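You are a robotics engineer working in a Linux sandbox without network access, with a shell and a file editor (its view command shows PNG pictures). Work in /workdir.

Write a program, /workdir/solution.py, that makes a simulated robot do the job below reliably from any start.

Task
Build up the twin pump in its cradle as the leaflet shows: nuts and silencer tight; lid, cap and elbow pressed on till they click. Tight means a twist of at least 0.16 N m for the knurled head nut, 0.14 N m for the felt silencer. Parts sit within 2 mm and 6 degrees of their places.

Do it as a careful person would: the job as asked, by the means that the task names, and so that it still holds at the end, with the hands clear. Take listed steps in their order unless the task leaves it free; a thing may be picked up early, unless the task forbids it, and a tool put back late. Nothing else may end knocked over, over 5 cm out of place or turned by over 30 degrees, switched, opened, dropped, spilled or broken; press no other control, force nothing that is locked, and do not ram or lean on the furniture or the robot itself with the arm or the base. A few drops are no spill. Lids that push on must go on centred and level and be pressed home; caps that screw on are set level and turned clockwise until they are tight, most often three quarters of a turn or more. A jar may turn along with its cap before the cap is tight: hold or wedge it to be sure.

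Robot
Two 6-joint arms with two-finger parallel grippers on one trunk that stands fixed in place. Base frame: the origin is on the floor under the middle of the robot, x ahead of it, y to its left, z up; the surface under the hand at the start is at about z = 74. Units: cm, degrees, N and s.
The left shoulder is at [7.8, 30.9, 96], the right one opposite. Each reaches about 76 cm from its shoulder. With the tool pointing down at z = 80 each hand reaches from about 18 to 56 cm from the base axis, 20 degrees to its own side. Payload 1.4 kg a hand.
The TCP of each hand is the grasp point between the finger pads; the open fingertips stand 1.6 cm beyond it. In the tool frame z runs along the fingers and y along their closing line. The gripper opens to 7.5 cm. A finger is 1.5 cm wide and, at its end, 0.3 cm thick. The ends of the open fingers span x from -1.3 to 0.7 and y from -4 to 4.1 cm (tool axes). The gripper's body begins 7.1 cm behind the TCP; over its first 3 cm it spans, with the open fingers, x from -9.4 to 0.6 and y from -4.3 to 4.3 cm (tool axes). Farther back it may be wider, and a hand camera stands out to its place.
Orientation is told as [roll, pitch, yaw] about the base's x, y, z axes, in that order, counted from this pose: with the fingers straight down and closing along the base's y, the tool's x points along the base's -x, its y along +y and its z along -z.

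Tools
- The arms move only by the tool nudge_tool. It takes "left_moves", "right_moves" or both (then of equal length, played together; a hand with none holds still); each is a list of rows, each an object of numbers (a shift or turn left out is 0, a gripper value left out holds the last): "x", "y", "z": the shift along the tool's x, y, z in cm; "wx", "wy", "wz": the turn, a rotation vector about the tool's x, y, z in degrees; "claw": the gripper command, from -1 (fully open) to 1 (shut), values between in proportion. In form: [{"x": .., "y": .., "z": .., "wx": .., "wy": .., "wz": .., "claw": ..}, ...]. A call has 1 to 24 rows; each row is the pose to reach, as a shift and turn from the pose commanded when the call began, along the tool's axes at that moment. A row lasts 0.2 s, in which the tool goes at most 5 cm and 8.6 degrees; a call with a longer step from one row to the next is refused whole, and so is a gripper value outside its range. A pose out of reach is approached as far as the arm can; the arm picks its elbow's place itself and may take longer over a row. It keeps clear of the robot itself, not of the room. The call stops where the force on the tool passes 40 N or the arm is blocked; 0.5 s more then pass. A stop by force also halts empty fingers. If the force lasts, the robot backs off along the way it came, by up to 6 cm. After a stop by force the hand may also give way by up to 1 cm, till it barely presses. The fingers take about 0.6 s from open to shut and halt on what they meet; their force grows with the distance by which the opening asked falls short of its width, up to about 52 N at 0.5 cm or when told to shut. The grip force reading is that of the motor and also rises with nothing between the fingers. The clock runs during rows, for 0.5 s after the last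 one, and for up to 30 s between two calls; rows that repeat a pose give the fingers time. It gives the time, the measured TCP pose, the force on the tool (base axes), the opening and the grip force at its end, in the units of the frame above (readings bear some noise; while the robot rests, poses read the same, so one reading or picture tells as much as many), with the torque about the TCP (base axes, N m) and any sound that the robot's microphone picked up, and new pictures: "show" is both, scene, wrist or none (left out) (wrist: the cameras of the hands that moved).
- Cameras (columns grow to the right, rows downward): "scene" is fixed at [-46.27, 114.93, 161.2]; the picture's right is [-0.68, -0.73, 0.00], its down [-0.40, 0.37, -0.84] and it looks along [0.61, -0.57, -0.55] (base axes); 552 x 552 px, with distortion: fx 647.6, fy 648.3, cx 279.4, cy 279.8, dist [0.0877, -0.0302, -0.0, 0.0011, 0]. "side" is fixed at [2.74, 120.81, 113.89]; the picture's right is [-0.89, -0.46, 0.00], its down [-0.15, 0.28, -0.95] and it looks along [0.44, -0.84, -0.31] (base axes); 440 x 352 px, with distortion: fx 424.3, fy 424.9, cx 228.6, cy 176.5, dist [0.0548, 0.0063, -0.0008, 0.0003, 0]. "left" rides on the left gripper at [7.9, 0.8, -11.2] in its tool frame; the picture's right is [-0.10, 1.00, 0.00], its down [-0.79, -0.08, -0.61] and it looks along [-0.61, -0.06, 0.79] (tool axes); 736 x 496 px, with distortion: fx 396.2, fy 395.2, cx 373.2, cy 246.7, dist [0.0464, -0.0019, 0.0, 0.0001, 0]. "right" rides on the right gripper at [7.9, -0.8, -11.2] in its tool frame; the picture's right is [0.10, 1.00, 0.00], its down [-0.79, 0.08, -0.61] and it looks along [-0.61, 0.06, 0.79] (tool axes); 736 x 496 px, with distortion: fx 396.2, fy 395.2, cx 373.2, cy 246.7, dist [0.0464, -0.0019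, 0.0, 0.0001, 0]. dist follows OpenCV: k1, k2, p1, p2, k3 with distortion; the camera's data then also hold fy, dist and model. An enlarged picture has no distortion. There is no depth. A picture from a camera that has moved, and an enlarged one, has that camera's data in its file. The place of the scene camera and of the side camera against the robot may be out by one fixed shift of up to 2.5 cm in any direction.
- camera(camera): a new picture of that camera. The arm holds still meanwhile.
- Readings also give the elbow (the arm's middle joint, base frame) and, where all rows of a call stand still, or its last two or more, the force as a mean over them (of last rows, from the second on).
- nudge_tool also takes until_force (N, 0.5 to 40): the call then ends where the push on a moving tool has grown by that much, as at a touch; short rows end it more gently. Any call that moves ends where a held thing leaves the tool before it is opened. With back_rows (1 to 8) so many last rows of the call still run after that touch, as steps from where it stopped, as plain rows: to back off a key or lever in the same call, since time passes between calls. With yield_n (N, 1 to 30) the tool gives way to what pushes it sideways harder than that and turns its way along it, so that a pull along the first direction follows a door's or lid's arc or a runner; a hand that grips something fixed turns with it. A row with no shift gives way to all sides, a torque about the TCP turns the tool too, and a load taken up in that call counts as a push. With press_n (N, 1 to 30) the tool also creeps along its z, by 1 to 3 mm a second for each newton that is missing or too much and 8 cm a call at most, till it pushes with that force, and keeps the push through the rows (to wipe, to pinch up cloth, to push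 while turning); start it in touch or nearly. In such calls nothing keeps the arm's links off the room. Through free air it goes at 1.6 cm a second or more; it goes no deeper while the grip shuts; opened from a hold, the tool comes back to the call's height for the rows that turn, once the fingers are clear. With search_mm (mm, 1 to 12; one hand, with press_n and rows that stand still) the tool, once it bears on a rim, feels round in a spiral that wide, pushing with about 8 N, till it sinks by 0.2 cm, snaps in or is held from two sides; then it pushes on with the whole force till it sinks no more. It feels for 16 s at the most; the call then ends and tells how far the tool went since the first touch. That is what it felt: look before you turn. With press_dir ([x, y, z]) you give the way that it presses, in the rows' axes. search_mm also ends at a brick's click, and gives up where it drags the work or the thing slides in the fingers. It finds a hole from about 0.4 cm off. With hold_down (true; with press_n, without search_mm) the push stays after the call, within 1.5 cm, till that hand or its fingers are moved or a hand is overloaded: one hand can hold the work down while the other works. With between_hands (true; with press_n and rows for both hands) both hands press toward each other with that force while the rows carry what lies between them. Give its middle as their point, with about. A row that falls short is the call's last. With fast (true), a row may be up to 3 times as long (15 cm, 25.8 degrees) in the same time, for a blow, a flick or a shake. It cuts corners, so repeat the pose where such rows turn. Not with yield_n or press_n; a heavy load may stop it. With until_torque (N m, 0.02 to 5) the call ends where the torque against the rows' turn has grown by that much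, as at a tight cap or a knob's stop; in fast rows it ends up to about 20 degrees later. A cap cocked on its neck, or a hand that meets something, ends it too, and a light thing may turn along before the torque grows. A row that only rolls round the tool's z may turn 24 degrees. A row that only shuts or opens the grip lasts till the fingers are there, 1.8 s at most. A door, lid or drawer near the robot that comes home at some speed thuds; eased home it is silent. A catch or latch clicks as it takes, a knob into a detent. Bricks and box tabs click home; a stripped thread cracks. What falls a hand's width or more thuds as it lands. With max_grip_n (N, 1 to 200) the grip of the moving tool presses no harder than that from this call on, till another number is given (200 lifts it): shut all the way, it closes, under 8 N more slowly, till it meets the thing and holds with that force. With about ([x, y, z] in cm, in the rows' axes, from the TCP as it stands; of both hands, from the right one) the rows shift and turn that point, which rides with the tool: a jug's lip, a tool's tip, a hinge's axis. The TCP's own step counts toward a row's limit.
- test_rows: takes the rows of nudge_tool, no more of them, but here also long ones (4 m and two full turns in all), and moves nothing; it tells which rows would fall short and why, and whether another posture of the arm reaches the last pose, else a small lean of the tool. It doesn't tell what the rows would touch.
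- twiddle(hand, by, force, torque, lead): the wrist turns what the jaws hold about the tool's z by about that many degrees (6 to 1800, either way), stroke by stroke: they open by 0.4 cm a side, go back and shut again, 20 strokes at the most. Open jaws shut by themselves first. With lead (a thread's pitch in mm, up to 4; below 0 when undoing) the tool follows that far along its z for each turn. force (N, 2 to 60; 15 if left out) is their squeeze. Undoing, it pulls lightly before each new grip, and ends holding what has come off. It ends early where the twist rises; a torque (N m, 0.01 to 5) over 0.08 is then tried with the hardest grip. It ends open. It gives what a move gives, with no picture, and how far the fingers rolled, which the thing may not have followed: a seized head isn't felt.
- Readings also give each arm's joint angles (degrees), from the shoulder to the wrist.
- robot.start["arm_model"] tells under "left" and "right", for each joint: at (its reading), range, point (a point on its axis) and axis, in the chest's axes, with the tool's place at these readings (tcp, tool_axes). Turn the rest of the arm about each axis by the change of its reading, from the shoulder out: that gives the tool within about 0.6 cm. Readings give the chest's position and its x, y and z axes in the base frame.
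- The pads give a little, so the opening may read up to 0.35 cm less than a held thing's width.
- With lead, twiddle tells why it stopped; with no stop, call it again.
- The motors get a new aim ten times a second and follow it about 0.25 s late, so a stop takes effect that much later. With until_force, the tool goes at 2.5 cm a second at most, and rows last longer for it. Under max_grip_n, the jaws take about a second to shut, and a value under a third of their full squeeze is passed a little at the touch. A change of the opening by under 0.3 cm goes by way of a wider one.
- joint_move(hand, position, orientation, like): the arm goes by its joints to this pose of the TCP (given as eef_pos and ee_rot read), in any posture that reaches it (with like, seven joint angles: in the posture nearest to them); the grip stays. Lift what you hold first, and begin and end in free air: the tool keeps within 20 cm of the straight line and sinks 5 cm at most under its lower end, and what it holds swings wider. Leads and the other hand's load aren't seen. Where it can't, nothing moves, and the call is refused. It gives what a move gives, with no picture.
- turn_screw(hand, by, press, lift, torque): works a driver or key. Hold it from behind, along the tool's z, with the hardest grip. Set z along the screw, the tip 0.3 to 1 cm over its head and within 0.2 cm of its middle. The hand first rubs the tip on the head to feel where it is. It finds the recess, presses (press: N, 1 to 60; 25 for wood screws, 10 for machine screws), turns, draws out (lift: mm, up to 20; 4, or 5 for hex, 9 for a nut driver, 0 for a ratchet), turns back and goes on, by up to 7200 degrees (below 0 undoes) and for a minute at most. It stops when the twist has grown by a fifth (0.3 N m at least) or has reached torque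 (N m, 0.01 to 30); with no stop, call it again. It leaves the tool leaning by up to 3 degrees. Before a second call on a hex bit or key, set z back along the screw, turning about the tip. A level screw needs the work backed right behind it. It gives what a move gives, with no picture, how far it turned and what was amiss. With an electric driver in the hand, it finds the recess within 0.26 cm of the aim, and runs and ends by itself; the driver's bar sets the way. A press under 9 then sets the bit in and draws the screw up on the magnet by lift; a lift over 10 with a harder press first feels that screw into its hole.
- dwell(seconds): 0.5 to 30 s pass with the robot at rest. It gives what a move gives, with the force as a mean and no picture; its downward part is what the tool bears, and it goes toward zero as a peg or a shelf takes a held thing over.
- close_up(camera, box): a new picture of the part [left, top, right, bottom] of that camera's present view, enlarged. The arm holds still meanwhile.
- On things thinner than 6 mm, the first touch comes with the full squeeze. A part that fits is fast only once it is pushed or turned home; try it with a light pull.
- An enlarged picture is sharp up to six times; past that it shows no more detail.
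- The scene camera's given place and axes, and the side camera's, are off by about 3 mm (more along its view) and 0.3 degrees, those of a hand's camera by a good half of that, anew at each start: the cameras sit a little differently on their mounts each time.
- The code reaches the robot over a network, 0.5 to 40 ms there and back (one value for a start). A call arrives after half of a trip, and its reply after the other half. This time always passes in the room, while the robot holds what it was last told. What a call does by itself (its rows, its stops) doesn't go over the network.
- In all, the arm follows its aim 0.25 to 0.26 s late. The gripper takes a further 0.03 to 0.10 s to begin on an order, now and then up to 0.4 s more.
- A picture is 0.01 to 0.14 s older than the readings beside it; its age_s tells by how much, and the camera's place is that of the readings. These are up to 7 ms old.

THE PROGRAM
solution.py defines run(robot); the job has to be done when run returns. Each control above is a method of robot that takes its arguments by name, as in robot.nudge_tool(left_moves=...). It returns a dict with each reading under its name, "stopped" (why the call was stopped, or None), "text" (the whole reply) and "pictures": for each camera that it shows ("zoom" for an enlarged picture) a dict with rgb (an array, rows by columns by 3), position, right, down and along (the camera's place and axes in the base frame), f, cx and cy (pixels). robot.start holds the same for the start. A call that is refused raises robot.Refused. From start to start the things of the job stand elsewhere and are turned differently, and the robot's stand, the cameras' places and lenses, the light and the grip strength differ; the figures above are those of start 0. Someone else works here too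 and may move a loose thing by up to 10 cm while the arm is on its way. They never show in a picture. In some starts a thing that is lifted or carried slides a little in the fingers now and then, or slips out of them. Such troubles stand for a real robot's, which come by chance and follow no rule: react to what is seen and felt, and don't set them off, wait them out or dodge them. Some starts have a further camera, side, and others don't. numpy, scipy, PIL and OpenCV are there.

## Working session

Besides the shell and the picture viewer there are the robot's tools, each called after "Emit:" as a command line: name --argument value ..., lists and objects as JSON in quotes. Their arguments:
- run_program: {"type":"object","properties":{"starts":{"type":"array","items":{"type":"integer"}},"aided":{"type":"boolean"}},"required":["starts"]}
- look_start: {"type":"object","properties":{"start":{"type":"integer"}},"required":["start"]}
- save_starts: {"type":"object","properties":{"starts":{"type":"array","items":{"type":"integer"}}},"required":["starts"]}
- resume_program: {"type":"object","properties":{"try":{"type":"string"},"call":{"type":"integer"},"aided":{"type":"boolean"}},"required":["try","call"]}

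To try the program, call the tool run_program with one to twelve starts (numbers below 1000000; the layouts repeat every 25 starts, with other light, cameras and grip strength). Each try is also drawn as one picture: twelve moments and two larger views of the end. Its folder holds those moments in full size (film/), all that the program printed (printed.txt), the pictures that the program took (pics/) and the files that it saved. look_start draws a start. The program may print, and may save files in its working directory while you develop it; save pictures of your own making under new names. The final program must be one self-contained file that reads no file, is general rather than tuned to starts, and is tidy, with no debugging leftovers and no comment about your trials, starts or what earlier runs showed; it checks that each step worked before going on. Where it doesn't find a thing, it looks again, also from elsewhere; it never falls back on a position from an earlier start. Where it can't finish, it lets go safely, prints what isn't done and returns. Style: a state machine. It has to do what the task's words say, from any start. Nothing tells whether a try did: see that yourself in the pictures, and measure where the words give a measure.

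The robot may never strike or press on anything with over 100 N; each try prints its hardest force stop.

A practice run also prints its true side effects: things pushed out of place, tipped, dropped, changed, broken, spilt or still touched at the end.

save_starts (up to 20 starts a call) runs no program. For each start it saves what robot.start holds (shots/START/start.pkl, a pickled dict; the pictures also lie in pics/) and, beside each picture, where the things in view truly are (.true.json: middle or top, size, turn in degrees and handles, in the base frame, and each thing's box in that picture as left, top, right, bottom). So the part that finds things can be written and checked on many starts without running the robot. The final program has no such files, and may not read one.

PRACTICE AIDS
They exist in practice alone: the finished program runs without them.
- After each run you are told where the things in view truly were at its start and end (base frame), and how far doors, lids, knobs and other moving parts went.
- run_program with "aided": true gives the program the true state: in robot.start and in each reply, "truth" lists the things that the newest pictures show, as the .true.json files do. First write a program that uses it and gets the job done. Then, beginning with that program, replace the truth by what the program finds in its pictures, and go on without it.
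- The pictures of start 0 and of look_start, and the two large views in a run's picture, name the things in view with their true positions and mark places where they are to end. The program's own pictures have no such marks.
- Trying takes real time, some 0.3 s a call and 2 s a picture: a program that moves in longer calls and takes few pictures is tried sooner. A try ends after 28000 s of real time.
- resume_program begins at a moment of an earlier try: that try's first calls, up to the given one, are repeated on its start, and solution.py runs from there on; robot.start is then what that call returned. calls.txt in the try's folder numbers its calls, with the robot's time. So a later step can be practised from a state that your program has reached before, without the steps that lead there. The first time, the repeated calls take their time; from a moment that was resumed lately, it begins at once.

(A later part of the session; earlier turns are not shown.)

```bash
cd /workdir && cat src/h_job.py
```

```text
# ---------------------------------------------------------------- the job

class Step:
    """One part of the leaflet and its seat in the pump's frame."""

    def __init__(self, kind, x, y, z, yaw=0.0):
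        self.kind, self.seat = kind, pose([x, y, z], yaw=yaw)
        self.clear = max(kind.lead + 1.5, 19.5 - z if abs(y) > 3 else 0)
        self.tilts = (0, 10, 20, 30, 40) if kind in (NUT, ELBOW, SILENCER) else (10, 20) if kind is LID else (0, 10, 20)


def leaflet_steps():
    steps = [Step(CAPACITOR, 6, 0, 7.93), Step(LID, -4.5, 0, 10.1), Step(CAP, 6, 0, 13.47)]
    for kind, z in ((SLEEVE, 10.7), (PLATE, 13.96), (REED, 14.9), (GASKET, 14.9)):
        steps += [Step(kind, 0, y, z) for y in BANKS]
    steps += [Step(BLACK_HEAD, 0, 6, 15.2), Step(SILVER_HEAD, 0, -6, 15.2, 180)]
    steps += [Step(NUT, x, y, 17.3) for y in BANKS for x in STUDS]
    return steps + [Step(ELBOW, 0, -7.2, 16.63), Step(SILENCER, 0, 7.2, 16.75), Step(PIPE, 0, 0, 16.5)]


class Plan:
    """Which hand takes which part how, where it brings it, and the state that does so."""

    def __init__(self, cost, hand, part, grasp, target, then):
        self.cost, self.hand, self.part, self.grasp, self.target, self.then = cost, hand, part, grasp, target, then


class Planner:
    """Finds ways to get a part to its seat: straight, by way of a place on the table, or after dragging it nearer.

    An end is a plan for a part wherever it lies: to seat it or, if it has fallen over, to stand it up.
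    """

    TILTS = [*range(-40, 46, 5), 48, 51, 55]

    def __init__(self, bench, fitter, step, failed=()):
        self.bench, self.fitter, self.hands, self.step, self.failed = bench, fitter, (fitter, fitter.other), step, failed
        self.ends = {step.kind: [end for grasp in step.kind.grasps(step.tilts) for end in self.seating(grasp, grasp)]}

    def plan(self):
        """The best plan for any of the loose parts of the kind, or None."""
        parts = self.bench.parts(self.step.kind) if self.ends[self.step.kind] else []
        for part in parts:
            if part.kind not in self.ends:
                self.ends[part.kind] = list(self.rightings(part))
        for way in (self.direct, self.staged, self.dragged):
            plans = [plan for part in parts for plan in way(part, self.bench.obstacles(part))]
            if plans:
                return min(plans, key=lambda plan: plan.cost + 5 * (plan.part.belief < 2))
        return None

    def seating(self, taken, grasp):
        """The best end on the seat, if any, for a part that is `taken` in one way and then held with this grasp."""
        kind, fitter, pump = self.step.kind, self.fitter, self.bench.gauge.pump
        seats, obstacles, assembly = kind.alike(self.step.seat), self.bench.obstacles(), self.bench.assembly()
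        tools = withdrawn(grasp.tool(pump @ seats), 1, 0.6)
        costs = fitter.rate(tools, grasp.loose, obstacles, 20, self.step.clear, 0.05)
        for k, eye in enumerate((inverse(pump) @ tools @ fitter.mount)[:, :3, 3]):
            if np.isfinite(costs[k]):
                hidden = assembly.hides(eye, carry(seats[k], kind.hull) + (kind.lead + 0.5) * UP, 0.3).mean()
                costs[k] += 8 * hidden if hidden < 0.27 else np.inf
        if kind.fastening == "screw":
            free = fitter.free_to_turn(grasp.hold, grasp.wide, pose(0.5 * UP) @ pump @ seats, obstacles)
            room = np.cumprod([np.roll(free, k) for k in range(13)], 0).sum(0)
            costs += np.where(room > 3, 0.3 * (13 - room), np.inf)
        if np.isfinite(costs.min()):
            yield Plan(costs.min() + 0.04 * abs(grasp.tilt), fitter, None, taken, seats[np.argmin(costs)], "bring")

    def rightings(self, part):
        """The ends for a part that has fallen over."""
        kind, obstacles = self.step.kind, self.bench.obstacles(part)
        for taken in part.kind.grasps(self.TILTS):
            grasp = part.kind.righted(taken)
            if abs(grasp.tilt) <= 45 and kind.fastening != "screw":
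                yield from self.seating(taken, grasp)
            for hand in self.hands if 35 < abs(grasp.tilt) <= 45 or abs(taken.tilt) < 20 > abs(grasp.tilt) - 20 else ():
                poses, ways, costs = self.places(hand, kind, grasp, part.place, obstacles)
                if len(poses):
                    costs += np.minimum(self.direct_costs(kind, poses, obstacles), 9)
                    yield Plan(costs.min() + 6, hand, None, taken, ways[np.argmin(costs)], "stand_up")

    def shunned(self, hand, part, grasp):
        """The added cost of a way that is like those which have gone wrong."""
        return 1.5 * sum(plan.hand is hand and abs(plan.grasp.tilt - grasp.tilt) < 4 and norm(plan.part.place - part.place) < 5
                         for plan in self.failed)

    def direct_costs(self, kind, poses, obstacles):
        """For each pose of the part, the cost of the best end from there."""
        costs = [end.cost + end.hand.pick_costs(kind, end.grasp, poses, obstacles)[0] for end in self.ends[kind]]
        return np.min(costs + [np.full(len(poses), np.inf)], 0)

    def remoteness(self, poses):
        """How far each pose is beyond the fitter's easy reach."""
        return np.maximum(np.linalg.norm((poses[..., :3, 3] - self.fitter.chain.foot)[..., :2], axis=-1) - 42, 0)

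    def direct(self, part, obstacles):
        for end in self.ends[part.kind]:
            cost = end.cost + end.hand.pick_costs(part.kind, end.grasp, part.level[None], obstacles)[0][0]
            if np.isfinite(cost):
                yield Plan(cost + self.shunned(end.hand, part, end.grasp), end.hand, part, end.grasp, end.target, end.then)

    def places(self, hand, kind, grasp, origin, obstacles, toll=0.015):
        """Where a hand can set a part down: the poses, the way it holds the part in each, and the costs.

        Each cm from the origin costs `toll`.
        """
        grid, free = self.bench.floor(2.0)
        room = obstacles.gaps(grid[free] + 0.5 * UP, kind.radius, 4.0)
        spots, room = upright_poses(grid[free], [0], TABLE)[room > 1.0], room[room > 1.0]
        far = np.linalg.norm((spots[:, :3, 3] - hand.chain.foot)[:, :2], axis=1)
        worth = room - 0.2 * self.remoteness(spots) - 0.2 * np.maximum(np.abs(far - 36 - 0.35 * grasp.tilt) - 8, 0)
        best = np.argsort(toll * np.linalg.norm(spots[:, :3, 3] - origin, axis=1) - worth)[:30]
        poses = upright_poses(spots[best, :3, 3], range(0, kind.period or 1, 20), TABLE)
        costs, ways = hand.pick_costs(kind, grasp, poses, obstacles)
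        costs += toll * np.linalg.norm(poses[:, :3, 3] - origin, axis=1)
        return (values[np.isfinite(costs)] for values in (poses, ways, costs))

    def takes(self, part, obstacles):
        """Which hands can take the part with which grasps, and at what cost; the best first."""
        grasps = part.kind.grasps(self.TILTS)
        for offer in (grasps, [grasp.swayed(sway) for grasp in grasps if grasp.width < 3.6 for sway in (-8, 8)]):
            takes = [(hand.pick_costs(part.kind, grasp, part.level[None], obstacles)[0][0] + 0.03 * abs(grasp.tilt)
                      + self.shunned(hand, part, grasp), hand, grasp) for hand in self.hands for grasp in offer]
            takes = sorted((take for take in takes if np.isfinite(take[0])), key=lambda take: take[0])
            if takes:
                break
        return takes

    def staged(self, part, obstacles):
        halfway = []
        for cost, hand, grasp in self.takes(part, obstacles)[:6]:
            poses, ways, puts = self.places(hand, part.kind, grasp.swayed(0), part.place, obstacles)
            if len(poses):
                totals = cost + puts + self.direct_costs(part.kind, poses, obstacles)
                if np.isfinite(totals.min()):
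                    return [Plan(totals.min(), hand, part, grasp, ways[np.argmin(totals)], "stage")]
                totals = cost + puts + 0.3 * self.remoteness(poses)
                if self.remoteness(poses[np.argmin(totals)]) < self.remoteness(part.pose) - 4:
                    halfway.append(Plan(totals.min() + 10, hand, part, grasp, ways[np.argmin(totals)], "stage"))
        return halfway

    def dragged(self, part, obstacles):
        kind = part.kind
        if part.rest or kind.rim is None:
            return
        shifts = np.array([length * level_dir(angle) for angle in range(0, 360, 15) for length in (3, 5, 7, 10, 13)])
        track = carry(part.level, kind.bulk) + shifts[:, None, None] * np.linspace(0, 1, 8)[:, None, None]
        gaps = obstacles.gaps(track, 0.0, 2.5).min(2)
        free = (gaps > np.minimum(0.5 * gaps[:, :1] - 0.1, 1.0)).all(1) & (track[:, -1, :, 0].min(1) > Bench.NEAR_EDGE + 2)
        shifts, gaps = shifts[free], gaps[free]
        if not len(shifts):
            return
        ends = upright_poses(part.place + shifts, [yaw_of(part.pose)], TABLE)
        for hand in self.hands:
            if norm((part.place - hand.chain.foot)[:2]) > 78:
                continue
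            later = np.min([hand.pick_costs(kind, grasp, ends, obstacles)[0] + 0.06 * grasp.tilt
                            for grasp in kind.grasps([0, 15, 30, 40])], 0)
            far = np.linalg.norm((ends[:, :3, 3] - hand.chain.foot)[:, :2], axis=1)
            hemmed = 9 - obstacles.gaps(ends[:, :3, 3] + 10 * UP, 0.0, 9.0)
            totals = np.minimum(later, 6 + 0.3 * np.abs(far - 40) + hemmed) + 0.05 * np.linalg.norm(shifts, axis=1) - 0.5 * gaps.min(1)
            best, shunned = np.inf, [plan.grasp for plan in self.failed if plan.hand is hand and plan.then == "drag"]
            for k in np.argsort(totals)[:40]:
                if totals[k] + 1.5 > best:
                    break
                cost, hook = hand.hook(part, shifts[k], obstacles, shunned)
                if totals[k] + cost < best:
                    best = totals[k] + cost
                    yield Plan(best, hand, part, hook, shifts[k], "drag")


class Job:
    """The state machine. Each state is a method that returns the name of the next one."""

    MOVES, TROUBLES, STROKES = 24, 8, 24
    AT_THE_SEAT = ("insert", "start_thread", "screw", "release", "check", "inspect", "retake")

    def __init__(self, robot):
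        self.robot, self.mishaps = robot, (Trouble, robot.Refused, ArithmeticError, LookupError, ValueError)
        self.bench = Bench(Gauge())
        self.hands = [Hand(robot, side, self.bench) for side in ("left", "right")]
        for hand, other in zip(self.hands, self.hands[::-1]):
            hand.other = other
        self.steps = leaflet_steps()
        self.fitter = self.plan = self.broken_off = None
        self.moves, self.troubles, self.failed, self.fast = 0, 0, [], False
        self.state = "prepare"

    def run(self):
        while self.state:
            self.advance()

    def advance(self):
        try:
            self.state = getattr(self, self.state)()
        except self.mishaps as trouble:
            print("%s: %s" % (self.state, trouble))
            self.troubles += 1
            if self.state != "recover":
                self.broken_off = self.state
            self.state = "recover" if self.troubles <= self.TROUBLES else "give_up"

    @property
    def step(self):
        return self.steps[0]

    @property
    def needed(self):
        return [step.kind for step in self.steps]

    @property
    def sought(self):
        """The kinds to look for: all that are needed, and the next one fallen over if it has given trouble."""
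        return self.needed + self.step.kind.fallen * (self.moves > 1 or self.moves > 0 and self.step.kind in self.lacking())

    def lacking(self, belief=1):
        """The kinds of which fewer parts are known so well than are still needed."""
        known = [part.kind.upright for part in self.bench.loose if part.belief >= belief]
        return [kind for kind in KINDS if known.count(kind) < self.needed.count(kind)]

    def use(self, hand):
        hand.other.park()
        return hand

    # -- getting to know the bench

    def prepare(self):
        for hand in self.hands:
            hand.leave(0, max(100 - hand.tool[2, 3], 1))
            hand.park()
            hand.find_mount()
        return "find_pump"

    def find_pump(self):
        for view, camera in self.overviews():
            fit = self.bench.find_pump(view, camera)
            if fit:
                self.bench.place_pump(camera @ fit.pose)
                self.bench.note_leaflet(view, self.bench.gauge.pump @ inverse(fit.pose), Shape())
                return "calibrate"
        raise Trouble("the pump is not in sight")

    def overviews(self):
        """Pictures of the table with their cameras' poses: from the fixed cameras first, then from the hands."""
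        for name in ("scene", "side"):
            if name in self.robot.start["pictures"]:
                view = View(self.robot.start["pictures"][name])
                yield view, view.stated
                view = View(self.robot.camera(camera=name)["pictures"][name])
                yield view, view.stated
        for hand in self.hands:
            for joints in self.use(hand).outlooks()[:6]:
                hand.travel(joints)
                yield hand.picture(), hand.camera

    def calibrate(self):
        """Learns each arm's errors by looking at the pump from several sides."""
        pump = self.bench.gauge.pump
        self.fitter = self.hands[0 if pump[1, 3] > 0 else 1]
        marks = carry(pump, np.r_[dots(11, (4, 8), (4, 3), (0, 0)), dots(18, (3.4, 6)), dots(1, (6, 11))])
        for hand in (self.fitter, self.fitter.other):
            postures = self.use(hand).outlooks(400)
            worth = np.sqrt(hand.sees(postures, marks, Shape(), 55.0)).sum(1)
            seen = 0
            for _ in range(7):
                joints = postures[np.argmax(worth)]
                worth *= 1 - np.exp(-(np.linalg.norm(postures - joints, axis=1) / 60) ** 2)
                hand.travel(joints)
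                seen += hand.see_pump(hand.picture(), None, 4, 2500)
                if seen == 3:
                    break
            else:
                raise Trouble("the pump doesn't show to the %s hand" % hand.side)
        return "survey"

    def survey(self):
        self.search(KINDS, belief=2)
        doubted = self.lacking(2)
        self.bench.loose = [part for part in self.bench.loose if part.belief > 1 or part.kind in doubted]
        return "choose"

    def search(self, kinds, near=None, belief=1):
        """Looks over the table with both hands till each part of these kinds has been seen `belief` times."""
        if not set(kinds) & set(self.lacking(belief)):
            return
        grid, free = self.bench.floor(2.0)
        cells = grid[free] + UP
        need = np.ones(len(cells)) if near is None else 0.02 + (np.linalg.norm(cells - near, axis=1) < 13)
        offers, heeded = {}, []
        for hand in self.hands:
            postures = hand.outlooks()
            offers[hand] = postures, hand.sees(postures, cells, self.bench.blinds())
        last = next((hand for hand in self.hands if hand is getattr(self.plan, "hand", None)), self.fitter.other)
        for _ in range(28):
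            gains = {hand: offers[hand][1] @ need * (1 if hand is last else 0.5) for hand in self.hands}
            last = max(self.hands, key=lambda hand: gains[hand].max())
            joints, values = (offer[np.argmax(gains[last])] for offer in offers[last])
            need *= 1 - 0.95 * np.sqrt(values)
            values[:] = 0
            self.use(last).travel(joints, Arm.OPEN)
            last.look_around(self.sought)
            wanted = set(kinds) & set(self.lacking(belief))
            if not wanted:
                return
            for part in self.bench.loose:
                spot = np.linalg.norm(cells - part.place, axis=1) < 3
                if part.belief < belief and part not in heeded:
                    need[spot] += 4
                    heeded.append(part)
                elif part.belief >= belief:
                    need[spot] = 0

    # -- planning

    def choose(self):
        if not self.steps:
            return "finish"
        kind = self.step.kind
        self.plan, self.moves = None, self.moves + 1
        if self.moves > self.MOVES:
            return "give_up"
        if not self.bench.parts(kind):
            self.search([kind])
        self.plan = Planner(self.bench, self.fitter, self.step, self.failed).plan()
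        if self.plan is None:
            self.bench.loose = [part for part in self.bench.loose if part.kind.upright is not kind and part.belief > 1]
            self.troubles += 2
            raise Trouble("no %s can be found and taken" % kind.name)
        return "approach"

    # -- moving parts

    def approach(self):
        plan, hand, part = self.plan, self.use(self.plan.hand), self.plan.part
        if plan.then != "drag":
            part.pose = hand.pick_costs(part.kind, plan.grasp, part.level[None], self.bench.obstacles(part))[1][0]
        hand.travel(hand.joints_for(withdrawn(plan.grasp.tool(part.level), 1.5, Hand.CLEAR)), plan.grasp.wide)
        before = part.place
        form = part.kind
        hand.look_around(self.sought)
        if part.kind is not form:
            return "choose"
        seen = hand.see_part(part, 0.6)
        self.bench.loose = [other for other in self.bench.loose if other is not part and not (seen and other.clashes(part))]
        if seen is not False:
            self.bench.loose.append(part)
        if not seen:
            self.failed.append(plan)
            self.moves += 1
            self.search([self.step.kind], before)
            return "choose"
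        tool = plan.grasp.tool(part.level)
        tools = [tool, shifted(tool, plan.target)] if plan.then == "drag" else [tool]
        if norm(part.place - before) > 1.5 or not hand.has_room(tools, plan.grasp.wide, part):
            return "choose"
        return "drag" if plan.then == "drag" else "take"

    def drag(self):
        plan, before = self.plan, self.plan.part.place
        plan.hand.drag(plan.part, plan.grasp, plan.target)
        if (plan.part.place - before) @ unit(plan.target) < 0.7:
            self.failed.append(plan)
        return "choose"

    def take(self):
        hand, part = self.plan.hand, self.plan.part
        hand.pick(part, self.plan.grasp)
        if hand.askew or hand.barely_holds:
            print("the %s has slid in the fingers" % part.kind.name)
            self.failed.append(self.plan)
            return "set_down"
        return self.plan.then

    def stage(self):
        self.plan.hand.put(self.plan.target, self.needed)
        return "choose"

    def stand_up(self):
        self.plan.hand.right()
        return self.stage()

    def bring(self):
        hand, seat = self.fitter, self.plan.target
        hand.right()
        hand.travel(hand.joints_for(shifted(self.bench.gauge.pump @ seat, self.step.clear * UP) @ inverse(hand.hold)))
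        view = hand.picture()
        hand.see_hold(view)
        hand.see_pump(view)
        return "set_down" if hand.askew else "insert"

    def insert(self):
        hand, seat, kind = self.fitter, self.plan.target, self.step.kind
        self.fast = False
        for _ in range(4):
            hand.settle(shifted(self.bench.gauge.pump @ seat, hand.over(seat) * UP) @ inverse(hand.hold),
                        hand.hold[:3, 3], 0.12, 0.5, 1.5, 3)
            hand.slide(shifted(self.bench.gauge.pump @ seat, (kind.lead + 0.6) * UP) @ inverse(hand.hold), 1.0)
            hand.line_up(seat, kind.lead + 0.45)
            clicks = hand.clicks
            drop = max(0.35 - lowest_tip(inverse(hand.hold)), 0.6) if kind is GASKET else 0.35
            hand.enter(seat, drop if kind is GASKET else -0.6, 18 if kind.fastening == "click" else 7)
            if kind.fastening == "click":
                self.fast = hand.clicks > clicks
                if self.fast:
                    return "release"
            elif kind.fastening == "screw":
                if hand.over(seat) < kind.lead - 0.17:
                    return "start_thread"
            elif hand.over(seat) < min(kind.lead - 0.3, drop + 0.3):
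                return "release"
            hand.leave(9, kind.lead + 1 - hand.over(seat), 0.8)
        raise Trouble("the %s doesn't go on" % kind.name)

    def start_thread(self):
        """Turns the part into its thread before the fingers first let go of it."""
        hand, part, seat = self.fitter, self.plan.part, self.plan.target
        spot = shifted(self.bench.gauge.pump @ seat, hand.over(seat) * UP)
        yaws = hand.yaw_at(spot, hand.hold) - np.arange(0, 220, 5.0)
        free = hand.free_to_turn(hand.hold, hand.grasp.wide, upright_poses(spot[None, :3, 3], yaws, spot[2, 3]),
                                 self.bench.obstacles())
        hand.swing(spot, hand.hold, yaws[np.argmin(np.r_[True, free[3:], False]) + 1], 4.0,
                   push=hand.SCREW_PUSH, until_torque=0.3)
        height = hand.over(seat)
        hand.relax()
        hand.feel_hold()
        if height > part.kind.lead - 0.15:
            raise Trouble("the %s hasn't caught its thread" % part.kind.name)
        part.pose, hand.part = shifted(seat, hand.over(seat) * UP), None
        hand.grip(hand.grasp.loose, 2)
        hand.grip(hand.grasp.wide)
        return "screw"

    def screw(self):
        """Runs the part down stroke by stroke till it withstands a firm twist."""
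        hand, part, seat, gauge = self.fitter, self.plan.part, self.plan.target, self.bench.gauge
        grasp, begin, end = hand.stroke_plan(part.kind, gauge.pump @ seat, self.bench.obstacles())
        spot = shifted(gauge.pump @ part.pose, 0.3 * UP)
        goal = grasp.tool(pose(spot[:3, 3], yaw=np.clip(hand.yaw_at(spot, grasp.hold), end, begin)))
        if norm((goal - hand.tool)[:3, 3]) > 2:
            hand.travel(hand.joints_for(shifted(goal, (grasp.depth + 1.5) * UP)), grasp.wide)
        hand.slide(goal, 1.5)
        for _ in range(self.STROKES):
            hand.swing(shifted(gauge.pump @ part.pose, 0.3 * UP), grasp.hold, begin, 8.0)
            if not hand.see_seated(part, 50.0):
                raise Trouble("the %s doesn't show on its thread" % part.kind.name)
            height = (part.pose - seat)[2, 3]
            part.pose = shifted(seat, height * UP)
            spot = gauge.pump @ part.pose
            hand.settle(grasp.tool(pose(spot[:3, 3], yaw=begin)), hand.TIPS, 0.12, 0.1, 1.5, 4)
            hand.grip(0.0)
            self.fast = hand.wind(spot, grasp.hold, end, 8.0 if height > 0.24 else 4.0)
            hand.relax()
            hand.grip(grasp.wide)
            if self.fast:
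                hand.lift_off(part)
                return "check"
        raise Trouble("the %s doesn't get tight" % part.kind.name)

    def release(self):
        hand, part = self.fitter, self.plan.part
        part.pose, hand.part = self.plan.target, None
        hand.grip(hand.grasp.loose, 2)
        hand.lift_off(part)
        return "check"

    def check(self):
        """Looks whether the part sits as it should."""
        hand, part, seat, kind = self.fitter, self.plan.part, self.plan.target, self.step.kind
        hand.grip(min(self.plan.grasp.width + 3, Arm.OPEN))
        part.pose = seat
        if not hand.see_seated(part):
            return "inspect"
        return self.judge()

    def inspect(self):
        """Looks for the part on its seat from other sides."""
        hand, part, seat, pump = self.fitter, self.plan.part, self.plan.target, self.bench.gauge.pump
        postures = hand.outlooks()
        marks = carry(pump @ seat, part.kind.hull[part.kind.hull[:, 2] > part.kind.height / 2])
        for joints in postures[np.argsort(-hand.sees(postures, marks, self.bench.blinds(), 30.0).sum(1))[:3]]:
            hand.travel(joints, Arm.OPEN)
            part.pose = seat
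            if hand.see_seated(part):
                return self.judge()
        print("the %s is not on its seat" % part.kind.name)
        return "choose"

    def judge(self):
        """Names the state that follows on seeing the part at its seat."""
        part, kind = self.plan.part, self.step.kind
        miss = inverse(self.plan.target) @ part.pose
        placed = norm(miss[:2, 3]) < 0.3 and tilt_of(miss) < 6 and (not kind.period or abs(yaw_of(miss)) < 6)
        if kind.fastening == "screw" and placed and not self.fast:
            return "screw"
        if not placed or miss[2, 3] > 0.3 or kind.fastening and not self.fast:
            return "retake"
        self.bench.fitted.append(part)
        self.steps.pop(0)
        self.moves, self.troubles, self.failed = 0, 0, []
        return "choose"

    def retake(self):
        """Takes hold of a part that sits badly, to fit it anew."""
        hand, part, grasp, seat = self.fitter, self.plan.part, self.fitter.grasp, self.plan.target
        print("the %s doesn't sit right" % part.kind.name)
        self.troubles += 2
        if self.troubles > self.TROUBLES:
            return "give_up"
        where = self.bench.gauge.pump @ part.pose
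        hand.travel(hand.joints_for(shifted(grasp.tool(where), self.step.clear * UP)), grasp.wide)
        hand.slide(shifted(grasp.tool(where), 0.5 * UP), 1.0)
        hand.seize(part, grasp, where)
        hand.leave(20, max(part.kind.lead + 1 - hand.over(seat), 0.5), 0.8)
        return "insert"

    # -- trouble and the end

    def recover(self):
        """Gets the hands clear, takes stock of what they hold, and names the state to go on with."""
        plan, dropped = self.plan, False
        for hand in self.hands:
            if hand.part and not hand.holds:
                hand.part, dropped = None, True
            hand.back_off()
        if self.broken_off in ("prepare", "find_pump", "calibrate", "survey"):
            return "find_pump" if self.broken_off == "calibrate" else self.broken_off
        if plan is None:
            return "choose"
        if plan.hand.part:
            again = plan not in self.failed and self.broken_off != "set_down" and not plan.hand.askew
            self.failed.append(plan)
            return plan.then if again else "set_down"
        if self.broken_off in self.AT_THE_SEAT:
            return "inspect"
        if dropped:
            self.bench.loose.append(plan.part)
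        else:
            self.failed.append(plan)
        return "choose"

    def set_down(self):
        """Puts the held part on a free place of the table, nearby if it can."""
        hand, planner = self.plan.hand, Planner(self.bench, self.fitter, self.step)
        origin = carry(hand.tool, hand.hold[:3, 3])
        for share, toll in itertools.product((1.0, 0.6, 0.0), (0.3, 0.015)):
            _, ways, costs = planner.places(hand, hand.part.kind, hand.as_held(share), origin, self.bench.obstacles(), toll)
            if len(ways):
                hand.put(ways[np.argmin(costs)], self.needed, share)
                return "choose"
        raise Trouble("no place for the %s" % hand.part.kind.name)

    def give_up(self):
        print("Not done: " + ", ".join(step.kind.name for step in self.steps))
        for hand in self.hands:
            try:
                if hand.holds:
                    hand.back_off()
                    self.set_down()
                hand.part = None
                hand.back_off()
                hand.park()
            except self.mishaps as trouble:
                print("the %s hand stays where it is: %s" % (hand.side, trouble))
        return None

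    def finish(self):
        for hand in self.hands:
            hand.park()
        print("The pump is built up.")
        return None


def run(robot):
    Job(robot).run()
```

```bash
cd /workdir && cat src/g_hand.py
```

```text
# ---------------------------------------------------------------- looking and handling

class Trouble(Exception):
    """A step did not go as planned."""


def withdrawn(tools, straight, rise):
    """Tool poses lifted by `rise`: straight up for the first stretch, then also back along the fingers."""
    back = UP - tools[..., :3, 2]
    lifted = np.array(tools)
    lifted[..., :3, 3] += min(rise, straight) * UP + max(rise - straight, 0) * back / back[..., 2:]
    return lifted


class Hand(Arm):
    """An arm at work on the bench."""

    CLEAR = 8.5
    RAKE_WIDTH, RAKE_PUSH, SCREW_PUSH = 1.0, 6.0, 3.0
    FIRM, TIGHT = 0.37, 0.48
    RAKES = np.array([leaning(sway, tilt) @ turn([0, 0, roll]) for sway in (-40, -15, 0, 15, 40)
                      for tilt in (-20, 0, 15, 30, 40, 45, 50, 55, 60, 64) for roll in (-90, -65, -45, -28, 0, 28, 45, 65, 90)])

    def __init__(self, robot, side, bench):
        super().__init__(robot, side, bench.gauge)
        self.bench, self.other = bench, None
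        self.lens = View(robot.start["pictures"][side])
        self.part = self.grasp = self.hold = self.first_hold = None
        self.random = np.random.default_rng(0)

    # -- getting about

    def bulk(self):
        """The room that this arm takes up."""
        centres = np.r_[carry(self.tool, hand_balls(self.side, self.width)[0]), self.chain.forward(self.joints)[0][2:]]
        shape = Shape().solid((centres[:, None] + 4.5 * np.r_[np.eye(3), -np.eye(3)]).reshape(-1, 3))
        return shape.prism(circle(7, self.chain.foot[:2], 8), 86, 125)

    def obstacles(self, without=None):
        return self.bench.obstacles(without).add(self.other.bulk())

    def travel(self, joints, width=None):
        """Goes to a posture by a clear way. The fingers first go to `width`, where nothing is in their way."""
        obstacles = self.obstacles()
        if width is not None and abs(width - self.width) > 0.2:
            if min(Space(self, obstacles, each).gaps(self.joints[None])[0] for each in np.linspace(self.width, width, 4)) < 0.5:
                self.back_off()
            self.grip(width)
        load = carry(self.hold, self.part.kind.bulk) if self.part else None
        path = Space(self, obstacles, self.width, load).route(self.joints, joints)
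        if path is None:
            raise Trouble("no clear way")
        if not self.follow(path, 3.0 if self.part else 4.0):
            raise Trouble("the arm was stopped on its way")
        if self.astray:
            self.regain()

    def slide(self, goal, pace=1.5, **options):
        if not self.glide(goal, pace, **options):
            raise Trouble("the hand met something")

    def park(self):
        sign = self.chain.sign
        joints = self.joints_for(pose([22, -52 * sign, 102], leaning(-50 * sign, 5)))
        if np.abs(joints - self.joints).max() > 8:
            self.travel(joints)

    def rate(self, tools, width, obstacles, straight, rise, need=0.3, spare=2.0):
        """The cost of working at each of these poses and of leaving it upward; infinite if that can't be done."""
        costs, space = np.zeros(len(tools)), Space(self, obstacles, width)
        heights = np.linspace(0, rise, int(rise / 2.2) + 2)
        postures = [self.joints_for(withdrawn(tools, straight, height)) for height in heights]
        slack = np.min([self.slack(joints) for joints in postures], 0)
        costs += np.where(slack > spare, 0.1 * np.maximum(12 - slack, 0) + 0.003 * np.abs(postures[0][:, 5]), np.inf)
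        narrowest = np.full(len(tools), 1.2)
        for joints in postures:
            alive = np.flatnonzero(np.isfinite(costs) & (narrowest > need))
            if len(alive):
                narrowest[alive] = np.minimum(narrowest[alive], space.gaps(joints[alive], 1.2, graze=2.0))
        return np.where(narrowest > need, costs + 2 * (1.2 - narrowest), np.inf)

    def pick_costs(self, kind, grasp, poses, obstacles):
        """For each pose of a part, the cost of the best way to reach it with this grasp, and that way."""
        ways = poses[:, None] @ kind.alike(np.eye(4))
        costs = self.rate(grasp.tool(ways.reshape(-1, 4, 4)), grasp.wide, obstacles, 1.5, self.CLEAR).reshape(len(poses), -1)
        return costs.min(1), ways[np.arange(len(poses)), costs.argmin(1)]

    def hook(self, part, shift, obstacles, shunned):
        """The best way to set a fingertip behind an edge of a part to rake it along, and its cost.

        Ways like the `shunned` ones cost more.
        """
        kind, ahead, level = part.kind, unit(shift), part.level
        rotations = turn([0, 0, heading(part.place - self.chain.foot)]) @ self.RAKES
        points, fingers = finger_ends(self.RAKE_WIDTH) @ rotations.transpose(0, 2, 1), rotations[:, :, 2]
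        lows = points[..., 2].min(1)

        def section(dip):
            """What of the fingers lies within `dip` of their lowest point: its middle, and its outline about that."""
            under = np.where(points[..., 2:] < lows[:, None, None] + dip, points, np.nan)
            middles = np.c_[(np.nanmax(under, 1) + np.nanmin(under, 1))[:, :2] / 2, lows + dip]
            return middles, np.nan_to_num((under - middles[:, None]) * [1, 1, 0])

        fronts = [middles @ ahead + (outlines @ ahead).max(1) for middles, outlines in map(section, (0.1, 0.6))]
        slopes = np.degrees(np.arctan2(0.5, fronts[1] - fronts[0]))
        tilts = np.degrees(np.arccos(-fingers[:, 2]))
        costs = 0.02 * tilts + 0.12 * np.maximum(35 - slopes, 0) + 0.003 * (1 + unit(fingers * [1, 1, 0]) @ ahead) * tilts ** 2
        for hook in shunned:
            costs += 3 * (Rotation.from_matrix(hook.tool(level)[:3, :3].T @ rotations).magnitude() < 0.35)
        dips = [min(0.6, kind.rim - 0.1)]
        middles, outlines = section(dips[0])
        behind = kind.extent(-ahead @ level[:3, :3], (outlines @ level[:3, :3])[..., :2]).max(1) + 0.15
        places, totals = [level[:3, 3] - behind[:, None] * ahead + kind.rim * UP - middles], [costs]
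        for x, y, radius in kind.holes:
            dips.append(min(0.6 * radius, 0.6))
            middles, outlines = section(dips[-1])
            places.append(carry(level, [x, y, kind.rim]) - middles)
            totals.append(np.where(np.linalg.norm(outlines, axis=2).max(1) < radius, costs + (1 if radius > 0.4 else 4), np.inf))
        tools = np.tile(np.eye(4), (len(places) * len(rotations), 1, 1))
        tools[:, :3, :3], tools[:, :3, 3] = np.tile(rotations, (len(places), 1, 1)), np.concatenate(places)
        totals = np.concatenate(totals)
        for share, rise in ((0, self.CLEAR), (1, self.CLEAR), (0.5, 1.0)):
            totals[totals > 14] = np.inf
            alive = np.flatnonzero(np.isfinite(totals))
            if not len(alive):
                return np.inf, None
            totals[alive] += self.rate(pose(share * shift) @ tools[alive], self.RAKE_WIDTH, obstacles, 1.5, rise, 0.5) / 3
        best = np.argmin(totals)
        edge, way = divmod(best, len(rotations))
        return totals[best], Grasp(inverse(tools[best]) @ level, self.RAKE_WIDTH, round(tilts[way]), dips[edge], 0.0)

    def outlooks(self, count=200):
        """Random postures high over the table."""
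        draws = self.random.uniform([20, -80, 90, -10, -115], [62, 80, 112, 55, 115], (8 * count, 5))
        joints = self.joints_for(np.array([
            pose(self.chain.foot * [1, 1, 0] + far * level_dir(swing) + z * UP, leaning(swing, tilt) @ turn([0, 0, roll]))
            for far, swing, z, tilt, roll in draws]))
        joints = joints[self.slack(joints) > 6]
        gaps, heights = Space(self, self.obstacles(), self.OPEN).room(joints, 4.0)
        return joints[(gaps > 3.5) & (heights > 12)][:count]

    def sees(self, joints, points, blinds, far=52.0):
        """For each posture, how steeply the camera sees each point; 0 where it doesn't see it well."""
        cover, values = self.cover(), []
        for camera in self.true(joints) @ self.mount:
            seen = carry(inverse(camera), points)
            good = Bench.well_seen(self.lens, camera, points, far) & self.lens.holds(self.lens.project(seen), 35)
            good[good] = ~cover.hides(np.zeros(3), seen[good], 0.5) & ~blinds.hides(camera[:3, 3], points[good], 0.8)
            values.append(good * ((camera[2, 3] - points[:, 2]) / np.linalg.norm(seen, axis=1)) ** 2)
        return np.array(values)

    # -- looking

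    def cover(self, load=True):
        """What the hand puts before its camera, in the camera's frame."""
        shape = Shape().add(hand_cover(self.width), inverse(self.mount))
        return shape.add(self.part.kind.shape, inverse(self.mount) @ self.hold) if self.part and load else shape

    def zoom(self, points, sharpness=55.0):
        return self.close_up(self.lens, carry(inverse(self.camera), points), sharpness)

    def find_mount(self):
        """Finds how the camera sits on the hand, from the fingers at two openings."""
        doubt = adjoint(self.mount) @ spread(0.12, 0.25) @ adjoint(self.mount).T
        for width in (2.6, self.OPEN):
            self.grip(width, 3)
            fit = Fit(self.picture(), finger_shape(self.side, self.width), inverse(self.mount), doubt).run(2, 500)
            if fit.score > 0.4:
                self.mount, doubt = inverse(fit.pose), fit.left

    def sight(self, view, shape, where, own, cover, on_pump=False, keep=2, tries=800):
        """Fits a shape that should stand at `where`, give or take `own` and what the gauge leaves open."""
        rows = -adjoint(inverse(where) @ self.tool) @ self.sensitivity(self.links)
        if on_pump:
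            rows[:, Gauge.PUMP] = adjoint(inverse(where) @ self.gauge.pump)
        doubt = rows @ self.gauge.doubt @ rows.T + own
        return Fit(view, shape, inverse(self.camera) @ where, doubt, cover).run(keep, tries), rows

    def trust(self, fit, rows):
        self.gauge.learn(rows, fit.doubt, fit.offset, fit.left)

    def see_pump(self, view, extra=None, keep=2, tries=800):
        """Sets the gauge by the pump in this picture. True if the pump showed well enough."""
        cover = self.cover()
        if extra:
            cover.add(extra.kind.shape, inverse(self.camera) @ self.gauge.pump @ extra.pose)
        fit, rows = self.sight(view, self.bench.assembly(), self.gauge.pump, spread(0.01, 0.05), cover, True, keep, tries)
        if fit.score > 0.55 and fit.count > 90:
            self.trust(fit, rows)
            return True
        return False

    def coloured(self, view, kind, fit, blinds, groups):
        """Tells whether a fitted part shows in the colours of its kind, or in the first few of them."""
        hidden = self.bench.mask(view, self.camera, blinds.add(self.cover(), self.camera))
        return kind.paint.match(view, fit.pose[None], hidden, groups)[0][0] > 0.6

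    def look_around(self, kinds):
        """Brings what is known of the table up to date with a new picture, and returns the picture."""
        view = self.picture()
        self.see_pump(view)
        self.bench.note_leaflet(view, self.camera, self.cover())
        self.bench.scan(view, self.camera, self.cover(), kinds)
        return view

    def see_part(self, part, doubt):
        """Measures a loose part anew from close by. True if it is there, False if not, None if too much of it is hidden."""
        kind = part.kind
        view = self.zoom(carry(part.pose, kind.hull * [1 + 2 * doubt / kind.radius, 1 + 2 * doubt / kind.radius, 1]))
        cover = self.cover().add(self.bench.obstacles(part), inverse(self.camera))
        own = spread([doubt, doubt, 0.04], [kind.LEAN, kind.LEAN, 8 * doubt if kind.period else 0.1])
        fit, rows = self.sight(view, kind.shape, part.level, own, cover)
        if fit.count < 25:
            return None
        plainly = fit.score > 0.8 and fit.count > 50
        if fit.score < 0.55 or not self.coloured(view, kind, fit, self.bench.blinds(), 1 if plainly else None):
            return False
        self.trust(fit, rows)
        part.pose, part.rank, part.belief = self.camera @ fit.pose, fit.score, Part.SURE
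        return True

    def see_seated(self, part, sharpness=40.0):
        """Measures how a part sits on the pump, near where it should. True if it shows there."""
        kind = part.kind
        view = self.zoom(carry(self.gauge.pump @ part.pose, kind.hull * max(2.6 / kind.radius, 1)), sharpness)
        self.see_pump(view, part)
        cover = self.cover().add(self.bench.assembly(part), inverse(self.camera) @ self.gauge.pump)
        doubt = spread([0.08, 0.08, 0.3], [1.5, 1.5, 2.0 if kind.period else 0.1])
        fit, _ = self.sight(view, kind.shape, self.gauge.pump @ part.pose, doubt, cover, True)
        if fit.score < 0.55 or fit.count < 25 or not self.coloured(view, kind, fit, Shape(), 1):
            return False
        part.pose = inverse(self.gauge.pump) @ self.camera @ fit.pose
        return True

    @property
    def holds(self):
        return self.part is not None and abs(self.width - self.grasp.width + 0.15) < 0.45

    def feel_hold(self):
        if not self.holds:
            raise Trouble("the %s is not in the fingers" % self.part.kind.name)

    def see_hold(self, view):
        """Measures how the part lies in the fingers. Raises Trouble if it isn't there."""
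        kind, cover = self.part.kind, self.cover(load=False).add(self.bench.assembly(), inverse(self.camera) @ self.gauge.pump)
        self.feel_hold()
        lever = adjoint(inverse(self.first_hold) @ pose([0, 0, 1.0]))

        def fitted(shift, swing, tries):
            doubt = lever @ spread([shift, 0.04, shift], [0.8, swing, 0.8]) @ lever.T
            return Fit(view, kind.shape, inverse(self.mount) @ self.first_hold, doubt, cover).run(2, tries)
        fit = fitted(0.1, 1.5, 300)
        if fit.score < 0.78:
            slid = fitted(0.6, 10.0, 1500)
            if slid.score > max(fit.score + 0.08, 0.65) and slid.count > 0.75 * fit.count:
                fit = slid
        if fit.score < 0.45:
            raise Trouble("the %s doesn't show in the fingers" % kind.name)
        self.hold = self.mount @ fit.pose
        if norm(fit.offset[:3]) > 0.3 or norm(fit.offset[3:]) > 4:
            self.first_hold = self.hold

    @property
    def askew(self):
        """Whether the held part has turned, or slid aside or too deep into the fingers."""
        slid = step_of(inverse(self.grasp.hold) @ self.hold)
        return norm(slid[3:]) > 10 or norm(slid[:2]) > 0.9 or slid[2] > 0.45

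    @property
    def barely_holds(self):
        return (inverse(self.grasp.hold) @ self.hold)[2, 3] < -max(0.5 * self.grasp.depth, 0.3)

    # -- handling loose parts

    def pick(self, part, grasp):
        """From above a part that has just been measured, takes it and lifts it clear."""
        straight = 1.5 if part.rest else 0.5
        self.slide(withdrawn(grasp.tool(part.pose), straight, min(grasp.depth + 0.8, 4.0)), 2.0)
        if self.see_part(part, 0.2) is False:
            raise Trouble("the %s is no longer there" % part.kind.name)
        self.slide(withdrawn(grasp.tool(part.pose), straight, 0.5), 1.0)
        self.seize(part, grasp, part.pose)
        self.bench.loose.remove(part)
        self.leave(straight, self.CLEAR, 1.5)
        self.see_hold(self.zoom(carry(self.tool @ self.hold, part.kind.hull + np.sign(part.kind.hull - 0.1))))

    def seize(self, part, grasp, where):
        """With the fingers about a part, brings them to their place and shuts them."""
        goal, nip = grasp.tool(where), (0, 0, 1.0)
        self.settle(shifted(goal, 0.3 * UP), nip, 0.08, 0.2, 1.5, 4)
        self.settle(goal, nip, 0.1, 0.08, 1.5, 3)
        if (self.tool - goal)[2, 3] > 0.15:
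            self.sink((self.tool - goal)[2, 3], np.zeros(6))
        self.grip(grasp.width + 0.5)
        hold = grasp.aside @ inverse(self.tool) @ where
        self.grip(0.0)
        if abs(self.width - grasp.width + 0.15) > 0.4:
            self.grip(grasp.wide)
            raise Trouble("the fingers missed the %s" % part.kind.name)
        hold[1, :] = grasp.hold[1, :]
        self.hold = self.first_hold = pose(hold[:3, 3], Rotation.from_matrix(hold[:3, :3]).as_matrix())
        self.part, self.grasp = part, Grasp(self.hold, grasp.width, grasp.tilt, grasp.depth)

    def right(self):
        """Goes over to the held part's upright frame, if it was taken as it lay fallen over."""
        kind = self.part.kind
        if kind is not kind.upright:
            self.part.kind, self.grasp = kind.upright, kind.righted(self.grasp)
            self.hold, self.first_hold = self.hold @ kind.lie, self.first_hold @ kind.lie

    def as_held(self, share=1.0):
        """The grasp that the hand has now, allowing for this share of the part's turn in the fingers."""
        turned = turn(share * turn_of(self.hold[:3, :3] @ self.grasp.hold[:3, :3].T))
        hold = pose(self.hold[:3, 3], turned @ self.grasp.hold[:3, :3])
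        hold = hold @ pose(UP * min(carry(inverse(hold) @ self.hold, self.part.kind.hull)[:, 2].min(), 0))
        return Grasp(hold, self.grasp.width, self.grasp.tilt, self.grasp.depth)

    def leave(self, straight, rise, pace=2.0):
        """Lifts the hand clear."""
        tool = self.tool
        bend = withdrawn(tool, straight, min(straight, rise))
        self.follow(self.eased(np.r_[between(tool, bend), between(bend, withdrawn(tool, straight, rise))]), pace)

    def back_off(self):
        """Takes the hand up out of whatever it was at; empty fingers open first."""
        self.relax()
        if self.part is None:
            self.grip(min(max(self.width + 1.2, 2.5), self.OPEN), 2)
        tool = self.tool
        over_pump = self.gauge.pump_origin is not None and norm((tool - self.gauge.pump)[:2, 3]) < 12.5
        rise = (BED + 25 if over_pump else TABLE + self.CLEAR + 2) - tool[2, 3]
        if rise > 0.5:
            self.leave(20 if over_pump else 1.5, rise, 1.2)

    def lift_off(self, part):
        """Lifts the open fingers straight up from a part on the pump, till they are above it and above the studs."""
        top = BED + max(part.place[2] + part.kind.height, 18.3)
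        self.leave(20, top + 2.2 - carry(self.tool, self.TIPS)[2], 1.3)

    def has_room(self, tools, width, without=None):
        """Tells whether the hand can still come down to these poses, by what is known now."""
        return np.isfinite(self.rate(np.array(tools), width, self.bench.obstacles(without), 1.5, self.CLEAR, 0.1, 0.5)).all()

    def put(self, where, kinds, share=1.0):
        """Sets the held part down on the table, after a look for parts of these kinds in its way."""
        part = self.part
        self.travel(self.joints_for(withdrawn(self.as_held(share).tool(where), 1.5, self.CLEAR)))
        self.see_hold(self.look_around(kinds))
        goal = self.as_held(share).tool(where)
        if not self.has_room([goal], self.grasp.wide) or any(Part(part.kind, where).clashes(each) for each in self.bench.loose):
            raise Trouble("the %s can't be set down here" % part.kind.name)
        self.slide(withdrawn(goal, 1.5, 1.5), 2.0)
        self.feel_hold()
        self.settle(shifted(goal, 0.6 * UP), self.hold[:3, 3], 0.3, 0.2, 0.8, 4)
        self.touch_down(goal)
        self.bear(-2.0 * UP, self.hold[:3, 3])
        self.relax()
        part.pose, part.rest = self.tool @ self.hold, 0.0
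        part.pose = part.level
        self.bench.loose.append(part)
        self.grip(self.grasp.loose, 2)
        self.grip(self.grasp.wide)
        self.part = None
        self.leave(1.5, self.CLEAR)

    def drag(self, part, hook, shift):
        """From above a part, sets a fingertip behind one of its edges and rakes it in for as long as it follows."""
        self.slide(withdrawn(hook.tool(part.pose), 1.5, 2.0), 2.0)
        self.see_part(part, 0.2)
        goal, ahead, stride = hook.tool(part.pose), unit(shift), 0.15 + 2 * hook.depth
        self.settle(shifted(goal, (hook.depth + 0.35) * UP), self.TIPS, 0.08, 0.2, 2.5, 6)
        self.touch_down(goal)
        self.bear(-self.RAKE_PUSH / 2 * UP, self.TIPS)
        start, origin, touch = self.tool, part.place, carry(inverse(hook.hold), self.TIPS)
        seen = True
        for gone in np.arange(stride, norm(shift) + 0.8 + stride, stride):
            before = carry(self.tool, self.TIPS)
            pulled = self.glide(shifted(start, gone * ahead), 0.5, push=self.RAKE_PUSH)
            tips = carry(self.tool, self.TIPS)
            part.pose = shifted(part.pose, 0.8 * (tips - before) * [1, 1, 0])
            seen_before, seen = seen, self.see_part(part, 0.5)
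            if not (pulled and (seen or seen_before)) or (part.place - origin) @ ahead > norm(shift) - 0.3:
                break
            if seen and (tips - carry(part.pose, touch)) @ ahead > stride:
                break
        self.relax()
        self.leave(1.5, self.CLEAR)

    def sink(self, depth, owed):
        """Aims the tool lower by `depth`, and makes up what is `owed` sideways and in turn. Returns how far it sank.

        What the move leaves open is written back to `owed`.
        """
        before, point = self.tool, self.hold[:3, 3] if self.part else (0, 0, 1.5)
        owed[2] = -depth
        change = self.best_change(owed, point, np.array([0.05, 0.05, 0.08, 0.8, 0.8, 0.6]))
        owed -= self.rates(point) @ change
        way, lag = np.sign(change), self.aim - self.joints
        self.send(self.short_rows([self.aim + change + np.where(way * lag < 0.15, self.leads(way) - lag, 0)]))
        return (carry(before, point) - carry(self.tool, point))[2]

    def touch_down(self, goal):
        """Lowers the tool in short steps till it rests on something near this pose."""
        short, owed = 0.0, np.zeros(6)
        for _ in range(12):
            height = (self.tool - goal)[2, 3]
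            depth = np.clip(0.6 * height, 0.15, 0.4)
            short = max(short + depth - self.sink(depth, owed) - 0.03, 0)
            if short > 0.2 and height < 0.6 or short > 0.6 or height < -0.7:
                return

    # -- fitting

    def line_up(self, seat, height):
        """Brings the held part exactly over its seat, by pictures of both."""
        kind = self.part.kind
        for _ in range(4):
            spot = self.gauge.pump @ seat
            self.settle(shifted(spot, height * UP) @ inverse(self.hold), self.hold[:3, 3], 0.05, 0.15, 0.8, 6)
            before = inverse(self.gauge.pump) @ self.tool @ self.hold
            view = self.zoom(np.r_[carry(self.tool @ self.hold, kind.hull), carry(spot, kind.hull)], 42.0)
            self.see_hold(view)
            if self.askew:
                raise Trouble("the %s lies askew in the fingers" % kind.name)
            if not (self.see_pump(view) or self.see_pump(self.picture())):
                raise Trouble("the pump doesn't show under the %s" % kind.name)
            after = inverse(self.gauge.pump) @ self.tool @ self.hold
            if np.linalg.norm(carry(after, kind.bulk[[0, -1]]) - carry(before, kind.bulk[[0, -1]]), axis=1).max() < 0.2:
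                break
        self.settle(shifted(self.gauge.pump @ seat, height * UP) @ inverse(self.hold), self.hold[:3, 3], 0.05, 0.2, 0.8, 5)

    def over(self, seat):
        """How high the held part is over its seat."""
        return (self.tool @ self.hold - self.gauge.pump @ seat)[2, 3]

    def enter(self, seat, depth, limit):
        """Lowers the held part till it is `depth` over its seat, clicks, or withstands a push of `limit` newtons."""
        clicks, short, force, owed = self.clicks, 0.0, 0.0, np.zeros(6)
        for _ in range(60):
            height, lead = self.over(seat), self.part.kind.lead
            if height <= depth or force >= limit or self.clicks > clicks:
                break
            if short < 0.35:
                down = min(0.25 if height > lead - 0.4 else 0.6, max(height - max(depth, 0), 0) + 0.2)
                if height > lead + 0.05:
                    owed = self.miss(self.gauge.pump @ seat @ inverse(self.hold), self.hold[:3, 3])
                sank = max(self.sink(down, owed), 0)
                short = max(short + (down - sank) * (0.5 if self.over(seat) > lead + 0.3 else 1) - 0.05, 0)
            else:
                force = max(force + 2.0, 5.0)
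                self.bear(-force * UP, self.hold[:3, 3])
                if height - self.over(seat) > 0.3 and self.over(seat) > 0.6:
                    self.relax()
                    short = force = 0.0
            self.feel_hold()
        self.relax()

    # -- screwing

    def free_to_turn(self, hold, width, poses, obstacles):
        """For each pose of a part that is held so, whether the hand can stand there with ease."""
        tools = poses @ inverse(hold)
        return (self.rate(tools, width, obstacles, 20, 1.0, 0.1) < 3.2) & (self.joints_for(tools)[:, 2] > Chain.BEND + 28)

    def stroke_plan(self, kind, spot, obstacles):
        """The grasp that turns a part farthest at this spot, and the yaws at which a stroke begins and ends."""
        yaws = heading(spot[:3, 3] - self.chain.foot) + np.arange(130, -131, -5.0)
        poses, best = upright_poses(spot[None, :3, 3], yaws, spot[2, 3]), (0, None, 0, 0)
        for grasp in kind.grasps((13, 8, 20, 28)):
            free = self.free_to_turn(grasp.hold, grasp.wide, poses, obstacles)
            for first, last in np.flatnonzero(np.diff(np.r_[False, free, False])).reshape(-1, 2):
                if last - first > best[0] + 3:
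                    best = last - first, grasp, yaws[first], yaws[last - 1]
        if best[0] < 8:
            raise Trouble("no room to turn the %s" % kind.name)
        return best[1:]

    def yaw_at(self, spot, hold):
        """The yaw of a part held so, counted on from the arm's heading without a jump."""
        ahead = heading(spot[:3, 3] - self.chain.foot)
        return ahead + wrap(yaw_of(self.tool @ hold) - ahead)

    def swing(self, spot, hold, yaw, pace, **options):
        """Turns the hand about the upright line through the spot. False if it was stopped."""
        now = self.yaw_at(spot, hold)
        poses = upright_poses(spot[None, :3, 3], np.linspace(now, yaw, int(abs(yaw - now) / 3) + 2)[1:], spot[2, 3])
        return self.follow(self.joints_for(poses @ inverse(hold)), pace, fast=pace > 4, **options)

    @property
    def twist(self):
        """The clockwise torque that the hand puts on what it holds, friction included."""
        return self.reply[self.side + "_ft_torque"][2]

    def wind(self, spot, hold, end, pace):
        """One clockwise stroke as far as the yaw `end`. True if the part has become tight on the way.

        The twist that counts as tight leaves room for the friction that the reading includes.
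        """
        if self.swing(spot, hold, end, pace, push=self.SCREW_PUSH, until_torque=0.25) and self.twist < self.FIRM:
            return False
        stride, firm = 4.0, 0
        for _ in range(14):
            yaw = self.yaw_at(spot, hold)
            if yaw < end - 9 or self.chain.slack(self.aim) < -1.4:
                break
            self.swing(spot, hold, yaw - stride, 3.0, push=self.SCREW_PUSH)
            stride, firm = np.clip(yaw - self.yaw_at(spot, hold) + 1.5, 4.0, 6.0), firm + (self.twist > self.FIRM)
            if self.twist > self.TIGHT or firm > 5:
                return True
        return False
```

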